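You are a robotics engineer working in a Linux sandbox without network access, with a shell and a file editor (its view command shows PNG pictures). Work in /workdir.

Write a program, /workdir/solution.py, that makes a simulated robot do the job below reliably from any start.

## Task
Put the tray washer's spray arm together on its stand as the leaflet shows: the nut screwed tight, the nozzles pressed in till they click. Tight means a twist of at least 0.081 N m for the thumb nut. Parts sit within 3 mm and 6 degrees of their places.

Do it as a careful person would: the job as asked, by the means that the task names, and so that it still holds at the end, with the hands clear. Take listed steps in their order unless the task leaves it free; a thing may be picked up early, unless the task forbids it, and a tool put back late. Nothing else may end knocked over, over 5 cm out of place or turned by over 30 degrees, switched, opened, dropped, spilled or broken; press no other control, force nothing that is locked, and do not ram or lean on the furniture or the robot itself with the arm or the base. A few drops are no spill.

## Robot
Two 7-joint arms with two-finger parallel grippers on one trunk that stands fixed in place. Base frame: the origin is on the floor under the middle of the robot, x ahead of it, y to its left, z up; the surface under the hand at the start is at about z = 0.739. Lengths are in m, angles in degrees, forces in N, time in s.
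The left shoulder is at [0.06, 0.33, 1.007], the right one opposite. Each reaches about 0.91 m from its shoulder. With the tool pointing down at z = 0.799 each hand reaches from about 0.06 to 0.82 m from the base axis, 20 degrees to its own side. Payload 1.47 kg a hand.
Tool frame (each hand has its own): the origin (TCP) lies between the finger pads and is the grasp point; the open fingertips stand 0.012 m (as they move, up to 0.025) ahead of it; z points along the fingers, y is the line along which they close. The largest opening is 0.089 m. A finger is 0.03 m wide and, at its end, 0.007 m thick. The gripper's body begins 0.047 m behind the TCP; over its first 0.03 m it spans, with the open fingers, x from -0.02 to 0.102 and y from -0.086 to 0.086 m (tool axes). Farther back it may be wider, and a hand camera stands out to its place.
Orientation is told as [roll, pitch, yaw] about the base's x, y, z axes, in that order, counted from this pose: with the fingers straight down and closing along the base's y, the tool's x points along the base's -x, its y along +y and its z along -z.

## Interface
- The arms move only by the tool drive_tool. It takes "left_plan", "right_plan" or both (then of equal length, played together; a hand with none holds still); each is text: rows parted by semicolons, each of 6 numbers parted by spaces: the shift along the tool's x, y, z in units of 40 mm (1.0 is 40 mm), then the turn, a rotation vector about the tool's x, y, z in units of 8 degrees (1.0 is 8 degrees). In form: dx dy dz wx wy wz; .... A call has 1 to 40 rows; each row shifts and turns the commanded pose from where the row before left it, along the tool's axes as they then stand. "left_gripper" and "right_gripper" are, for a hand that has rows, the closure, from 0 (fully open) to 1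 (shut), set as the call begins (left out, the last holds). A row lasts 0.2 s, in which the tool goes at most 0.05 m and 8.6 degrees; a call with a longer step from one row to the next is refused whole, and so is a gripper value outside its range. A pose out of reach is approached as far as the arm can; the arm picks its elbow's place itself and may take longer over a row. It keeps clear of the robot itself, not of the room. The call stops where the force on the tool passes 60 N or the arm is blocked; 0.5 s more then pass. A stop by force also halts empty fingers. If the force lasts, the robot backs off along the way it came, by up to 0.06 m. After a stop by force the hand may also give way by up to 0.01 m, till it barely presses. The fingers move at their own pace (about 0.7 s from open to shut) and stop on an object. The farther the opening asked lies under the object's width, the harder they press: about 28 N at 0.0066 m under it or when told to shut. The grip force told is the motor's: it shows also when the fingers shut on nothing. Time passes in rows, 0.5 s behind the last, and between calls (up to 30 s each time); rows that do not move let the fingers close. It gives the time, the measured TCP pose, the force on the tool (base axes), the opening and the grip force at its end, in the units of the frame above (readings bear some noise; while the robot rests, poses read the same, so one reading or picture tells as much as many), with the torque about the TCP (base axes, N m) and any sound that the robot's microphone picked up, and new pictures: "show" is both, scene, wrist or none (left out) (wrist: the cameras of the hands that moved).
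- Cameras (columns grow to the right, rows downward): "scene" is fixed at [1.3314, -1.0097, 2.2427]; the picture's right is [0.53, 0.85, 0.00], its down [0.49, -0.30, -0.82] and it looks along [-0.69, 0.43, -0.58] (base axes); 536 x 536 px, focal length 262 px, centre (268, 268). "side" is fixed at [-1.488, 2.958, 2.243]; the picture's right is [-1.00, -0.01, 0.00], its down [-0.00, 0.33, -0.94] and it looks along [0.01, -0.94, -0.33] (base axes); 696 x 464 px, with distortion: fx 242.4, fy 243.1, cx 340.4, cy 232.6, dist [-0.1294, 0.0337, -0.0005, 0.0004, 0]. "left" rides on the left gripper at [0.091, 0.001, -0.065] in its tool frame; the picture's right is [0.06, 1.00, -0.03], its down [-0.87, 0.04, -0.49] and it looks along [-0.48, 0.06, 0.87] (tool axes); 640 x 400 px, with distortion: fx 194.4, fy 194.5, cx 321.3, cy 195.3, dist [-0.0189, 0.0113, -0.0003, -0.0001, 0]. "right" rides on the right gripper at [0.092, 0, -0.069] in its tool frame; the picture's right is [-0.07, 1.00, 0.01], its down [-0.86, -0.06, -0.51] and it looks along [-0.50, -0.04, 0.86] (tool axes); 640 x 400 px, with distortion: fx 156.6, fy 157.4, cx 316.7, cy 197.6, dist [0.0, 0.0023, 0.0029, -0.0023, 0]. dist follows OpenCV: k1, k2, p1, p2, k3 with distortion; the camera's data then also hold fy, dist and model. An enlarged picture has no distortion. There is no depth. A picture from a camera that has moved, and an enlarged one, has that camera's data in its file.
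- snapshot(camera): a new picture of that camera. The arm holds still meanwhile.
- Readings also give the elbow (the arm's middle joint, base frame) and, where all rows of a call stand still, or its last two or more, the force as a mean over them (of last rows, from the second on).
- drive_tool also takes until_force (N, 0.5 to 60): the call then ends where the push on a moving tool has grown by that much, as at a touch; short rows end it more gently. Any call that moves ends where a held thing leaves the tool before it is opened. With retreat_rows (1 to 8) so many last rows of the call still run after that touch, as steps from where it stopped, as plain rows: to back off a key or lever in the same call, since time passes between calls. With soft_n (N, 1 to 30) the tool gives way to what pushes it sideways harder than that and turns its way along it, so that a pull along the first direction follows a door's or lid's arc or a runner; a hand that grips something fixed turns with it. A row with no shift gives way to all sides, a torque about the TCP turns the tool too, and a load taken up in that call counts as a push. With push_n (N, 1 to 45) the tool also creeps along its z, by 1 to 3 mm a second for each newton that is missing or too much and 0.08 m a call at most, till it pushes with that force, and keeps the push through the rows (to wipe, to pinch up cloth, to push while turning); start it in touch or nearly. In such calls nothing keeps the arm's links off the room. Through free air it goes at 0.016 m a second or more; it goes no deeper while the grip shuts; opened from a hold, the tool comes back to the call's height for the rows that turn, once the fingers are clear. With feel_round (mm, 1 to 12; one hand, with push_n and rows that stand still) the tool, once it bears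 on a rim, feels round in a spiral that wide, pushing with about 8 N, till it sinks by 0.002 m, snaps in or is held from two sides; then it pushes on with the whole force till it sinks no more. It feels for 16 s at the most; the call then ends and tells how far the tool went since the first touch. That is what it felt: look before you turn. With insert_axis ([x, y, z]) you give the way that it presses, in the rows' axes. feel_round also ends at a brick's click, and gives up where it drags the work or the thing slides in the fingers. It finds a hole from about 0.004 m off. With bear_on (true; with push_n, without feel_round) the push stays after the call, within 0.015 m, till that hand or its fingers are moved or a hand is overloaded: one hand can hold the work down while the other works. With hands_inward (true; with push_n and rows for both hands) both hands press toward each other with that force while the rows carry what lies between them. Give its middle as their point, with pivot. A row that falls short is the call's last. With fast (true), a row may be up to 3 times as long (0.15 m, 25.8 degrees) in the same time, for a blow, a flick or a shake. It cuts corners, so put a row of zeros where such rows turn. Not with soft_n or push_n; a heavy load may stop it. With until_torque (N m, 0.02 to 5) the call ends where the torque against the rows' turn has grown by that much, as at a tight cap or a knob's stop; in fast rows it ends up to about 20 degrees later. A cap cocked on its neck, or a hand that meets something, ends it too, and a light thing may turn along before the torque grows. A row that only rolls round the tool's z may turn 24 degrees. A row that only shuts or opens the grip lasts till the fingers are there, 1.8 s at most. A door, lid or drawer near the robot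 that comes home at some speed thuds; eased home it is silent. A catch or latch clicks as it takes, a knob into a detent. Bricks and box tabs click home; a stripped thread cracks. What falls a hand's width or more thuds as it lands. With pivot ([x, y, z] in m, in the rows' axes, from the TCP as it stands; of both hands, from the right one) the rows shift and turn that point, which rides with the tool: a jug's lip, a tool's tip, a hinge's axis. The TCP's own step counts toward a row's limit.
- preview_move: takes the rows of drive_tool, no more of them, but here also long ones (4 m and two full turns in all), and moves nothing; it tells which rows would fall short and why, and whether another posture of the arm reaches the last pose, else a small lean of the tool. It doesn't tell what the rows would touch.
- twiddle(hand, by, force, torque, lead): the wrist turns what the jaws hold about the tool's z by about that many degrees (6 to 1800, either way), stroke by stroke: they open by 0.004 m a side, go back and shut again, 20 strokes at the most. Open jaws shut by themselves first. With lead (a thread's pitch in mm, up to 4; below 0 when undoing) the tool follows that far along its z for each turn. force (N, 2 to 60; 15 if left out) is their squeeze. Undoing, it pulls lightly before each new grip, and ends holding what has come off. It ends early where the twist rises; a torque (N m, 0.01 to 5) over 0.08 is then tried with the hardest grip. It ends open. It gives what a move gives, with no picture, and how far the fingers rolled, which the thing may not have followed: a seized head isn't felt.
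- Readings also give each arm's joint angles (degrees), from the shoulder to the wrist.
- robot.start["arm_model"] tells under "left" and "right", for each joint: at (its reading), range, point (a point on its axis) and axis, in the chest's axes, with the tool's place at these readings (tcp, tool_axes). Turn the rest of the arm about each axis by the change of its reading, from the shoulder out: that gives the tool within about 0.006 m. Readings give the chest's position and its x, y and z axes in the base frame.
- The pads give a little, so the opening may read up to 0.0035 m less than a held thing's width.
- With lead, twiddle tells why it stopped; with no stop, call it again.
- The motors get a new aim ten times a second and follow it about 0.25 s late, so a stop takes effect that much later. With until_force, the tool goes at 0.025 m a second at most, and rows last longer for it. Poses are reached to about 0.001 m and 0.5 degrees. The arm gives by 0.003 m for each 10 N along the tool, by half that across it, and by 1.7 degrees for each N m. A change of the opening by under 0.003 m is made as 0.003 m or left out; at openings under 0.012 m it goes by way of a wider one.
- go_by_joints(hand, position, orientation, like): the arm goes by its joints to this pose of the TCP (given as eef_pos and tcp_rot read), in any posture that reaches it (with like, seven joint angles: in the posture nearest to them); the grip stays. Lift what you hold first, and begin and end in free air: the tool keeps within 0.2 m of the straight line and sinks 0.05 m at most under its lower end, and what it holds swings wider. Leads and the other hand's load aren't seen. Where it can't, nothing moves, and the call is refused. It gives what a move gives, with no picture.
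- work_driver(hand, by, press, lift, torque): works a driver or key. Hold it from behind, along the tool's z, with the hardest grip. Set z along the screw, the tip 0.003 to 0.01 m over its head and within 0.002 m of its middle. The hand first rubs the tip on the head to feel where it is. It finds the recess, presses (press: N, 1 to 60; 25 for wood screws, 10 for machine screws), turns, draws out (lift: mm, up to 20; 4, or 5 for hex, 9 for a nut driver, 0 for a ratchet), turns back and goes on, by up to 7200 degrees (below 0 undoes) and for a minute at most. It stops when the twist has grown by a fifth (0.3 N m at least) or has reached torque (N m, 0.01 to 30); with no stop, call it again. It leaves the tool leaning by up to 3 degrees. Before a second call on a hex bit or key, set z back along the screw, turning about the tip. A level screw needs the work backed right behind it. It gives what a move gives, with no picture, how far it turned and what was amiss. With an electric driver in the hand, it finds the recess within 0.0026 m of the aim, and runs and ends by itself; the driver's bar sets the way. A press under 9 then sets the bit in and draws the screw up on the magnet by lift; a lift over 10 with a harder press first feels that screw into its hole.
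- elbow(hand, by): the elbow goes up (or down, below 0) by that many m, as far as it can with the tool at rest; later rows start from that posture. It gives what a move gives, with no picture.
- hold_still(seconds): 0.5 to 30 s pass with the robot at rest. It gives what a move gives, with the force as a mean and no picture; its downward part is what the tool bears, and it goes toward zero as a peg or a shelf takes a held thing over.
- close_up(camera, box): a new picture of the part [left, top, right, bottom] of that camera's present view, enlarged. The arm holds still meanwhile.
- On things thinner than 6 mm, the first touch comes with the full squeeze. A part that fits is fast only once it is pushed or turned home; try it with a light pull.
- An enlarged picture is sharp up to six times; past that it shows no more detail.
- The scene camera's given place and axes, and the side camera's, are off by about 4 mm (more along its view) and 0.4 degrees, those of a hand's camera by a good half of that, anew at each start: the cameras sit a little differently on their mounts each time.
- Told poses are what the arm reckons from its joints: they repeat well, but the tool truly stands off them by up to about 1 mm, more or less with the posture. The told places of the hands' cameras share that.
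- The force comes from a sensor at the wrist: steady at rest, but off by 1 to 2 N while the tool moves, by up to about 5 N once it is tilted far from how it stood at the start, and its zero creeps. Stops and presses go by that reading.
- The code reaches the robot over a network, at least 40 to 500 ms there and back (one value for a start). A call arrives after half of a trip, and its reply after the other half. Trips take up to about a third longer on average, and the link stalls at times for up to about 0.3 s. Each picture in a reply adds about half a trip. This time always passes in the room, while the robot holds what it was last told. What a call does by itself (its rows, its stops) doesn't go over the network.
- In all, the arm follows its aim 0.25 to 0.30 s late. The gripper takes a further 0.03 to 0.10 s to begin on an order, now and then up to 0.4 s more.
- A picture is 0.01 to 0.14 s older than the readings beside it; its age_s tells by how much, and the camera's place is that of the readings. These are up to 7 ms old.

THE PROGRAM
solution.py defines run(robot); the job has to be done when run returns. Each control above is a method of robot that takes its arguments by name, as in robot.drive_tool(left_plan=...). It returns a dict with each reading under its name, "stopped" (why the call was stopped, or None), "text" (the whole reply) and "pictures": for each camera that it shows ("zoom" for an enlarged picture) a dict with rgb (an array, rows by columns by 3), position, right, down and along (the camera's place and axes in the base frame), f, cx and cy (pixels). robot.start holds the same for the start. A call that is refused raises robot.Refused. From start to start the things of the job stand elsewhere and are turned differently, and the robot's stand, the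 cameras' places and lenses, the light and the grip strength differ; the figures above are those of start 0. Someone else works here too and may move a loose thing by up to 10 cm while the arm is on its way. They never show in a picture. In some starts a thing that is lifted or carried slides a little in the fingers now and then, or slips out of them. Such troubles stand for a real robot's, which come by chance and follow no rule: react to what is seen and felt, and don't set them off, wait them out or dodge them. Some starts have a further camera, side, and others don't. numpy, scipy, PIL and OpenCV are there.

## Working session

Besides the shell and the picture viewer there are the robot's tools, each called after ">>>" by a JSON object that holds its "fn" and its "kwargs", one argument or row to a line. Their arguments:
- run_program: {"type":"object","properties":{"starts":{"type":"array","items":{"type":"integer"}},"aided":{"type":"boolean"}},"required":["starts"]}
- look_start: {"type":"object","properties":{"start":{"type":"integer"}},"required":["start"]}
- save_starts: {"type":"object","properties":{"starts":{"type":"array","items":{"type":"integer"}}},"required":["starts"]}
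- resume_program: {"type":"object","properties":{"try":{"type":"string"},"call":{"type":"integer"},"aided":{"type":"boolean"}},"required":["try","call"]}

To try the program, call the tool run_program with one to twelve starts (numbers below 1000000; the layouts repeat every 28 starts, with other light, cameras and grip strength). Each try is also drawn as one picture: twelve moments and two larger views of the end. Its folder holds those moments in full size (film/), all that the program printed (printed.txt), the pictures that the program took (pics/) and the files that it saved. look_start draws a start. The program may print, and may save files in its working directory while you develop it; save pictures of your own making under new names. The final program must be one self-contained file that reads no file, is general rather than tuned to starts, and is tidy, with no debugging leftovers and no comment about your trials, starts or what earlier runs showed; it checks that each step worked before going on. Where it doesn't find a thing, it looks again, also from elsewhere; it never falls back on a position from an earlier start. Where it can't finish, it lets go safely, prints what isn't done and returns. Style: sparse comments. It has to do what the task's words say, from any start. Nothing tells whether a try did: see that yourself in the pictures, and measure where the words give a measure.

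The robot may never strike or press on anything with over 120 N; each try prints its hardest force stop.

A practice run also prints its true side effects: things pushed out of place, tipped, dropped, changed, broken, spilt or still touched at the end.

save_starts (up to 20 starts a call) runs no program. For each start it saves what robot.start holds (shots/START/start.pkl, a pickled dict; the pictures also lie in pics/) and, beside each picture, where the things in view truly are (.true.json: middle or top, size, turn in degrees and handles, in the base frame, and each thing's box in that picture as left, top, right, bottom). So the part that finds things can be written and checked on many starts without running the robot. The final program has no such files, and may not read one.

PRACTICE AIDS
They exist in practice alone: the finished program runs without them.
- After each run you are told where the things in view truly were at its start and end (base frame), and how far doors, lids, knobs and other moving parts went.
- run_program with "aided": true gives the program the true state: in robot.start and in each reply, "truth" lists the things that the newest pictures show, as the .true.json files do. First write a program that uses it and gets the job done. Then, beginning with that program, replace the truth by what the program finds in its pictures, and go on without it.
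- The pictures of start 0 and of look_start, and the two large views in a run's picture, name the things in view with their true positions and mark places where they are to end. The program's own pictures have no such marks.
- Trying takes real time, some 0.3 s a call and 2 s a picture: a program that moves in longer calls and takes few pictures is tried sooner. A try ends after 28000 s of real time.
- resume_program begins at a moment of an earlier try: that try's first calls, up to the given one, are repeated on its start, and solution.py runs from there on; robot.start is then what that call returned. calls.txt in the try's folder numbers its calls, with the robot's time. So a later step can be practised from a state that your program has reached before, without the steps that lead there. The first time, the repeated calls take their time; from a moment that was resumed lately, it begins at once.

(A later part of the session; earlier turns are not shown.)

>>> {"fn": "resume_program", "kwargs": {
  "try": "027_start44",
  "call": 269
}}

```text
start 44: the program ran to its end; ended at 538 s after 134 calls; force stops 0; side effects: none; picture: runs/031_start44/film.png
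truly, at the start (base frame, m): spindle stand middle [0.739, 0.03, 0.786], turned -93.0 degrees; yellow bearing ring middle [0.753, 0.309, 0.742], turned -105.0 degrees; black bearing ring middle [0.699, -0.26, 0.742], turned -118.0 degrees; spray arm middle [0.537, 0.162, 0.746], turned -111.0 degrees; red nozzle middle [0.597, -0.266, 0.757], turned -162.0 degrees; blue nozzle middle [0.598, -0.152, 0.757], turned 179.0 degrees; blue nozzle middle [0.621, -0.222, 0.757], turned -14.0 degrees; blue nozzle middle [0.645, -0.178, 0.757], turned 152.0 degrees; blue nozzle middle [0.55, -0.24, 0.757], turned 115.0 degrees; red nozzle middle [0.574, -0.196, 0.757], turned -78.0 degrees; thumb nut middle [0.77, 0.238, 0.744], turned -89.0 degrees; nozzle holder middle [0.597, -0.209, 0.745], turned -119.0 degrees
truly, at the end (base frame, m): spindle stand middle [0.739, 0.03, 0.786], turned -93.0 degrees; black bearing ring middle [0.739, 0.03, 0.815], turned -57.0 degrees; spray arm middle [0.738, 0.03, 0.8], turned 119.0 degrees; red nozzle middle [0.597, -0.266, 0.757], turned -162.0 degrees; blue nozzle middle [0.762, -0.012, 0.819], turned -121.0 degrees; blue nozzle middle [0.621, -0.222, 0.757], turned -14.0 degrees; blue nozzle middle [0.645, -0.178, 0.757], turned 152.0 degrees; blue nozzle middle [0.55, -0.24, 0.757], turned 115.0 degrees; red nozzle middle [0.574, -0.196, 0.757], turned -78.0 degrees; thumb nut middle [0.739, 0.03, 0.829], turned -129.0 degrees; descaling basin middle [0.883, -0.518, 0.778], turned -136.0 degrees; nozzle holder middle [0.597, -0.209, 0.745], turned -118.0 degrees; leaflet middle [1.009, 0.018, 0.86], turned -100.0 degrees
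0.77 -20 True [-16.5  -0.1  37.3] [ -5.9   0.8 -36.9] [0.2 1.  0.3] [-0.   3.4  0.  -0.4  0.5 -1.9 -0.6]
0.7 -20 True [-16.7   0.4  45.5] [ -8.3   0.7 -39. ] [0.2 1.4 0.5] [ 0.   3.7  0.  -0.1  0.7 -2.2 -1.1]
0.7 0 True [-19.1   1.6  51.9] [ -8.1  -1.  -41.7] [-0.3  0.7  0.3] [-0.   2.5  0.   2.3 -0.3 -4.1 -0.2]
0.62 0 False [-23.5   0.6  53.4] [ -4.9   0.5 -35.7] [-0.2 -0.2 -0.2] [ 0.1  3.   0.   1.5 -0.2 -4.7  0.4]
0.62 -30 False [-14.4   0.4  54.9] [-11.5   1.3 -41.6] [ 0.5  2.9 -0.2] None
0.85 -40 True [-2.6  0.9 24.4] [ -7.8  -0.6 -29.7] [ 0.2  2.8 -0. ] [-0.1  3.2  0.  -2.7  0.2  2.3 -0.2]
```

```bash
cd /workdir && cat build.sh && wc -l src/*.py && cat src/k_job.py
```

```text
#!/bin/sh
cd /workdir && cat src/*.py "$@" > solution.py && python3 -m py_compile solution.py && wc -l solution.py
  109 src/a_geom.py
   60 src/b_kin.py
  116 src/c_view.py
   56 src/d_fit.py
  136 src/e_parts.py
  105 src/f_find.py
   85 src/g_leaflet.py
  276 src/h_hand.py
  251 src/i_bench.py
  211 src/j_fetch.py
  363 src/k_job.py
 1768 total


# ---------------------------------------------------------------- the job

TIGHT = 0.105
GRIPPED_PRESS, HARDEST_PRESS = 21, 52
BAR_SAG = 0.075


class Job(Fetcher):
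    def on_stand(self, kind):
        return next(part for part in self.mounted if part.kind == kind)

    def spindle_seat(self, name):
        return Part(name, self.mounted[-1].top if self.mounted else self.stand.at([0, 0, COLLAR]), self.scale)

    def socket_seat(self, name, socket):
        bar = self.on_stand("bar")
        return Part(name, bar.at([socket, 0, HEIGHT["bar"] - STEM]), self.scale, bar.axes)

    def bar_seats(self):
        """The ways the bar may point, rated by the room that they leave and the reach to its outer sockets."""
        def reach(point):
            nozzle = Part("red", point, self.scale)
            return cheapest([(-lean / 10, grasp_pose(nozzle, yaw, lean))
                             for yaw in range(0, 360, 30) for lean in (0, -10, -20, -30, -40)],
                            lambda pose: hand.strain([pose], fixed, self.table, 0.03))[0]

        waiting = [part for part in self.loose if part.kind != "bar"]
        nozzles = [part.foot for part in waiting if part.kind == "nozzle"] or [self.stand.foot]
        hand = min(self.hands, key=lambda hand: norm(np.median(nozzles, 0) - hand.arm.shoulder))
        fixed, seats = self.obstacles(self.stand, *self.mounted, *self.loose), []
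        for yaw in range(0, 180, 10):
            seat = self.spindle_seat("bar").moved(rotation=turn(UP, yaw))
            gap = part_gap(seat, fixed)
            if gap > 0:
                shade = part_gap(seat, balls([at_height(part.foot, seat.middle[2]) for part in waiting], 0.0))
                seats.append((4 * ramp(gap, 0.05, 0) + 8 * ramp(shade, 0.07, 0.02)
                              + min(8, max(reach(seat.at([x, 0, STEM])) for x in SOCKETS[::5])), seat))
        if not seats:
            raise Trouble("there is no room for the bar on the stand")
        least = min(cost for cost, _ in seats)
        return [(cost - least, seat) for cost, seat in seats]

    # ---- measuring at the stand

    def check_grip(self, hand):
        """Measures how the part sits in the fingers, where it may have slid."""
        p, R = hand.pose
        part, pads = hand.holding(), p + R[:, 2] * 0.017
        near = part.at(grid([-60, 110], [-25, 25], [20]) * [np.sign(part.axes[:, 0] @ R[:, 0]), 1, 1])
        view = hand.look(near if part.kind == "bar" else part.skin(9))
        fits = [fit_part([view], part, [R[:, 0] * reach, R[:, 1] * 0.001, R[:, 2] * reach], turns, about=pads)
                for reach, turns in ((0.003, []), (0.008, [R[:, 1] * 0.25]))]
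        seen, quality = fits[fits[1][1] > fits[0][1] + 0.04]
        if quality > 0.25:
            hand.hold(seen)

    def centred(self, part):
        return part.moved(at_height(self.stand.foot - part.foot, 0))

    def aim_at_spindle(self, hand, seat):
        rise = self.sight_stand(hand)
        return self.centred(seat).moved(UP * rise)

    def aim_at_socket(self, hand, seat):
        bar = self.on_stand("bar")
        along = (seat.foot - bar.foot) @ bar.axes
        view = self.unblocked(hand.look(seat.at(grid([-62, 62], [-30, 30], [STEM]))), hand, self.mounted[2:])
        turned, _ = fit_part([view], bar, level(0.003), [UP * 0.15])
        seen, quality = fit_part([view], turned, np.eye(3) * 0.003, [UP * 0.015, turned.axes[:, 1] * 0.03],
                                 about=seat.middle)
        if quality < 0.3:
            raise Trouble("the bar is not seen on its stand")
        self.note_bar(turned)
        return Part(seat.name, seen.foot + seen.axes @ along, self.scale, turned.axes)

    def note_bar(self, bar):
        self.note_stand(self.stand.foot, bearing(bar.axes[:, 0] @ self.on_stand("bar").axes))

    def sight_bar(self, hand, bar):
        """The bar on the spindle, however it has turned; None if it is not seen there."""
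        view = self.unblocked(hand.look(bar.skin(30)), hand, self.mounted[2:])
        best = (None, 0.36)
        for yaw in sorted(range(-80, 91, 10), key=abs):
            if best[1] < 0.5:
                best = max(best, fit_part([view], bar.moved(rotation=turn(UP, yaw)), np.eye(3) * 0.003, [UP * 0.1]),
                           key=lambda found: found[1])
        return best[0]

    def find_bar(self, hand=None):
        """Measures how the bar stands, from where this hand is or else from over the stand; gives the hand."""
        seen = hand and self.sight_bar(hand, self.on_stand("bar"))
        if not seen:
            hand = self.go_and_look(self.stand.top)
            seen = self.sight_bar(hand, self.aim_at_spindle(hand, self.on_stand("bar")))
        if not seen:
            raise Trouble("the bar is not seen on its stand")
        self.note_bar(seen)
        return hand

    def rise_over(self, hand, seat):
        """How far over this seat a picture shows its part; infinite if it is not there."""
        if seat.kind == "bar":
            seen = self.sight_bar(hand, seat)
            return seen.foot[2] - seat.foot[2] if seen else np.inf
        view = hand.look(seat.skin(18))
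        seen, quality = fit_part([view], seat.moved(UP * 0.004), [UP * 0.008, view.pose[1][:, 1] * 0.002],
                                 above=STEM - 0.1 if seat.kind == "nozzle" else -1)
        return seen.foot[2] - seat.foot[2] if quality > 0.25 and coloured(view, seen) else np.inf

    # ---- stacking on the spindle

    def present(self, hand, seats, aim):
        """Brings the held part just over one of its seats; gives that seat and the pose at which it would be home."""
        self.check_grip(hand)
        _, choice = self.choose_setting(hand, hand.held, seats)
        if choice is None:
            self.put_down(hand)
            raise Trouble(f"the {seats[0][1]} has to be gripped anew")
        seat, pose = choice
        self.bring(hand, raised(pose, self.entry(seat) + 0.02))
        seen = aim(hand, seat)
        self.check_grip(hand)
        home = set_pose(hand.held, seen.foot, tool_yaw(pose))
        hand.settle(raised(home, self.entry(seat) + 0.004))
        return seat, home

    def lower(self, hand, height):
        """Lowers the held part till it rests, giving way sideways; gives whether the TCP got down to this height."""
        rest = hand.force
        for _ in range(4):
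            hand.shift(UP * min(height - 0.007 - hand.pose[0][2], -0.001), 0.003, until_force=6)
            if hand.pose[0][2] <= height:
                return True
            for _ in range(3):
                hand.shift(at_height(np.clip(0.3 * (hand.force - rest), -1, 1), -2) * MM)
            if (hand.force - rest)[2] > 4 and hand.pose[0][2] > height:
                hand.drive([STILL] * 2, feel_round=4, push_n=9, insert_axis=(-hand.pose[1][2]).tolist())
            hand.shift(UP * max(0.0, (hand.force - rest)[2]) * 0.6 * MM)
        return False

    def thread(self, name, again):
        seats = self.bar_seats() if name == "bar" else [(0, self.spindle_seat(name))]
        seat = seats[0][1]
        slack = self.entry(seat) - 0.0035 if seat.kind == "nut" else 0.0035

        def in_place(hand):
            return self.rise_over(hand, self.aim_at_spindle(hand, seat)) < slack + 0.004

        if not again or self.in_sight(name) or not in_place(self.go_and_look(self.stand.top)):
            hand = self.fetch(name, seats)
            seat, home = self.present(hand, seats, self.aim_at_spindle)
            if not self.lower(hand, home[0][2] + slack):
                raise Trouble(f"the {seat} does not go down the spindle")
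            self.let_go(hand, self.entry(seat) + 0.035)
            if not in_place(hand):
                raise Trouble(f"the {seat} is not seen in its place")
        self.mounted.append(self.centred(seat))
        if again and name == "bar":
            self.find_bar(self.last_goal[0])

    # ---- the nut

    def plan_strokes(self, nut):
        """The hand, lean, middle yaw and span of the longest easy stroke round the nut."""
        def strain(option):
            hand, lean, middle, span = option
            poses = [grasp_pose(nut, middle + span * k / 6, lean) for k in (3, -3, 2, -2, 1, -1, 0)]
            return hand.strain(poses + [raised(poses[-1], HOVER)], obstacles, self.table, nut.width + PLAY)

        obstacles, options = self.obstacles(self.stand, *self.mounted), []
        for hand, lean, span, aside in itertools.product(self.hands, range(0, -41, -6), (220, 180, 130, 96, 72, 48),
                                                         (0, -30, 30)):
            yaw = bearing(nut.foot - hand.arm.shoulder) + 180 + aside
            pose = grasp_pose(nut, yaw, lean)
            options.append((400 / span - lean / 10 + hand.effort(pose) / 2 + self.misgiving(hand, pose),
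                            (hand, lean, yaw, span)))
        _, choice = cheapest(options, strain)
        if choice is None:
            raise Trouble("no hand can turn the nut")
        return choice

    def stroke(self, hand, nut, span, idle):
        """Grips the nut, turns it clockwise till it binds and on in small steps; gives the twist that it bore."""
        hand.grip(0)
        if abs(hand.opening - nut.width) > 0.005:
            hand.grip(nut.width + 0.01)
            raise Trouble("the fingers missed the nut")
        twists = [idle]
        if not span or hand.swing(nut.foot, -span, 7.5, until_torque=0.08)["stopped"]:
            for count in range(12):
                hand.swing(nut.foot, -2, 2)
                twists.append(hand.twist(nut.foot))
                last = np.array(twists[-3:]) - idle
                if last[-1] > 1.6 * TIGHT or last.min() > 1.2 * TIGHT or count > 2 and last.max() < 0.025:
                    break
        hand.grip(nut.width + 0.01)
        return max(twists) - hand.twist(nut.foot)

    def tighten(self, again):
        if again:
            self.find_bar()
        nut = self.on_stand("nut")
        hand, lean, middle, span = self.plan_strokes(nut)
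        hand.grip(nut.width + 0.01)
        self.bring(hand, raised(grasp_pose(nut, middle, lean), HOVER))
        nut = self.aim_at_spindle(hand, nut)
        rise = self.rise_over(hand, nut)
        if rise == np.inf:
            raise Trouble("the nut is not seen on the spindle")
        for height in (0.03, 0):
            hand.settle(raised(grasp_pose(nut, middle, lean), height), 0.001)
        idle = hand.twist(nut.foot)
        tight = rise < 0.003 and self.stroke(hand, nut, 0, idle) > TIGHT
        for _ in range(3600 // span):
            if not tight:
                hand.swing(nut.foot, span / 2 - wrap(tool_yaw(hand.pose) - middle), 18, fast=True)
                hand.settle(grasp_pose(nut, middle + span / 2, lean), 0.0015, tries=2)
                tight = self.stroke(hand, nut, span, idle) > TIGHT
        hand.swing(nut.foot, wrap(middle - tool_yaw(hand.pose)), 8)
        hand.shift(UP * HOVER)
        if not tight or self.rise_over(hand, self.aim_at_spindle(hand, self.on_stand("nut"))) > 0.003:
            raise Trouble("the nut is not screwed home")
        self.find_bar(hand)

    # ---- the nozzles

    def press(self, hand, mouth, limit):
        """Presses toward this socket's mouth till it clicks, then eases off; gives how far the nozzle sank.

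        The bar sags and spins freely and the arm bends under load, so the tool leans with the socket and each
        short step steers it back. The push leans toward the spindle, which also keeps the stand from tipping.
        """
        def step(down, axes):
            p, force = hand.pose[0], hand.force - rest
            sideways = force @ outward - BAR_SAG * force[2] - brace * max(0.0, force[2] - 22)
            goal = p - UP * down + across * ((start - p) @ across) + outward * np.clip(0.25 * sideways, -1.5, 1.5) * MM
            hand.drive(hand.rows([(goal, axes)]))

        (start, R), rest, clicks = hand.pose, hand.force, self.rig.clicks
        lever = at_height(mouth - self.stand.foot, 0)
        outward, across = unit(lever), np.cross(UP, unit(lever))
        brace, sag = max(0.0, norm(lever) - self.stand.width / 2) / 0.25, rot(across * BAR_SAG)
        hand.settle((mouth + sag @ (start - mouth), sag @ R), tries=2)
        hand.shift(-UP * 0.024, 0.003, until_force=5)
        for _ in range(30):
            if self.rig.clicks == clicks and (hand.force - rest)[2] < limit and hand.pose[0][2] > start[2] - 0.03:
                step(0.003, sag @ R)
        sunk = start[2] - hand.pose[0][2] - BAR_SAG * norm(lever)
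        for _ in range(25):
            if (hand.force - rest)[2] > 4:
                step(-0.004, sag @ R)
        hand.shift(UP * (0.001 + 0.4 * BAR_SAG * norm(lever)))
        return sunk

    def sight_nozzle(self, hand, seat):
        seen = self.sight(hand, seat.moved(UP * 0.004))
        return seen if seen and norm((seen.foot - seat.foot)[:2]) < 0.009 else None

    def insert(self, name, socket):
        hand = self.fetch(name, [(0, self.socket_seat(name, socket))])
        self.present(hand, [(0, self.socket_seat(name, socket))], self.aim_at_socket)
        clicks = self.rig.clicks
        sunk = self.press(hand, hand.holding().foot, GRIPPED_PRESS)
        if self.rig.clicks == clicks and sunk < 0.0065:
            raise Trouble(f"the {hand.held} missed its socket")
        self.let_go(hand, 0.05)
        return hand

    def push_home(self, name, socket):
        """Presses a nozzle that stands in its socket with the shut fingertips."""
        seat = self.socket_seat(name, socket)
        obstacles, options = self.obstacles(self.stand, *self.mounted), []
        for hand, yaw, lean in itertools.product(self.hands, yaws(seat), (0, -10, -20, -30, -40)):
            pose = corner_pose(seat.top, yaw, lean)
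            options.append((hand.effort(pose) - lean / 7 + self.misgiving(hand, pose), (hand, pose)))
        _, choice = cheapest(options, lambda o: o[0].strain([o[1], raised(o[1], 0.04)], obstacles, self.table, 0.03))
        if choice is None:
            raise Trouble(f"no hand can press the {seat}")
        hand, (p, R) = choice
        hand.grip(0.03)
        self.bring(hand, raised((p, R), 0.04))
        seen = self.sight_nozzle(hand, seat)
        if not seen:
            raise Trouble(f"the {seat} does not stand in its socket")
        hand.grip(0)
        hand.settle((p + seen.foot - seat.foot + UP * 0.006, R), 0.001)
        self.press(hand, seen.top, HARDEST_PRESS)
        hand.shift(UP * 0.04)
        hand.grip(0.03)
        return hand

    def press_in(self, name, socket, again):
        clicks = self.rig.clicks
        empty = not again or self.find_bar().held
        seat = self.socket_seat(name, socket)
        if empty or not self.sight_nozzle(self.go_and_look(seat.top), seat):
            hand = self.insert(name, socket)
        if self.rig.clicks == clicks:
            hand = self.push_home(name, socket)
        if self.rig.clicks == clicks:
            raise Trouble(f"a {name} nozzle did not click")
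        self.mounted.append(self.socket_seat(name, socket))
        self.find_bar(hand)

    def steps(self):
        rings, order, colours = self.read_leaflet()
        for name in (rings[0], "bar", rings[1], "green"):
            yield f"putting on the {self.lying_at(name, UP)}", partial(self.thread, name)
        yield "screwing the nut tight", self.tighten
        for name in order:
            for socket, colour in sorted(zip(SOCKETS, colours), key=lambda pair: abs(pair[0])):
                if colour == name:
                    yield f"pressing in a {name} nozzle", partial(self.press_in, name, socket)
        yield "trying the nut once more", self.tighten

    def back_off(self):
        """After a trouble, lifts the working hand clear and notes the pose that did not work out."""
        hand, pose = self.last_goal
        self.failed.append((hand, pose))
        if norm((pose[0] - hand.pose[0])[:2]) < 0.03 and hand.pose[0][2] < pose[0][2] - 0.005:
            hand.shift(UP * (pose[0][2] - hand.pose[0][2]), 0.004, until_force=15)

    def persist(self, step):
        self.failed = []
        for attempt in itertools.count():
            try:
                if attempt:
                    self.back_off()
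                return step(attempt > 0)
            except Trouble as trouble:
                if attempt == 5 or isinstance(trouble, Missing):
                    raise

    def withdraw(self):
        for hand in sorted(self.hands, key=lambda hand: not hand.held):
            with suppress(Trouble):
                if hand.held:
                    self.back_off()
                    self.put_down(hand)
            with suppress(Trouble):
                if hand.held:
                    hand.shift(-UP * 0.2, 0.005, until_force=4)
                    self.let_go(hand, 0.08)
                self.park(hand)

    def assemble(self):
        to_do = [("the whole assembly", None)]
        try:
            self.explore()
            to_do = list(self.steps())
            while to_do:
                self.persist(to_do[0][1])
                to_do.pop(0)
            print("The spray arm is assembled.")
        except Trouble as trouble:
            print(f"Stopped: {trouble}. Not done: {', '.join(what for what, _ in to_do)}.")
        self.withdraw()


def run(robot):
    Job(robot).assemble()
```

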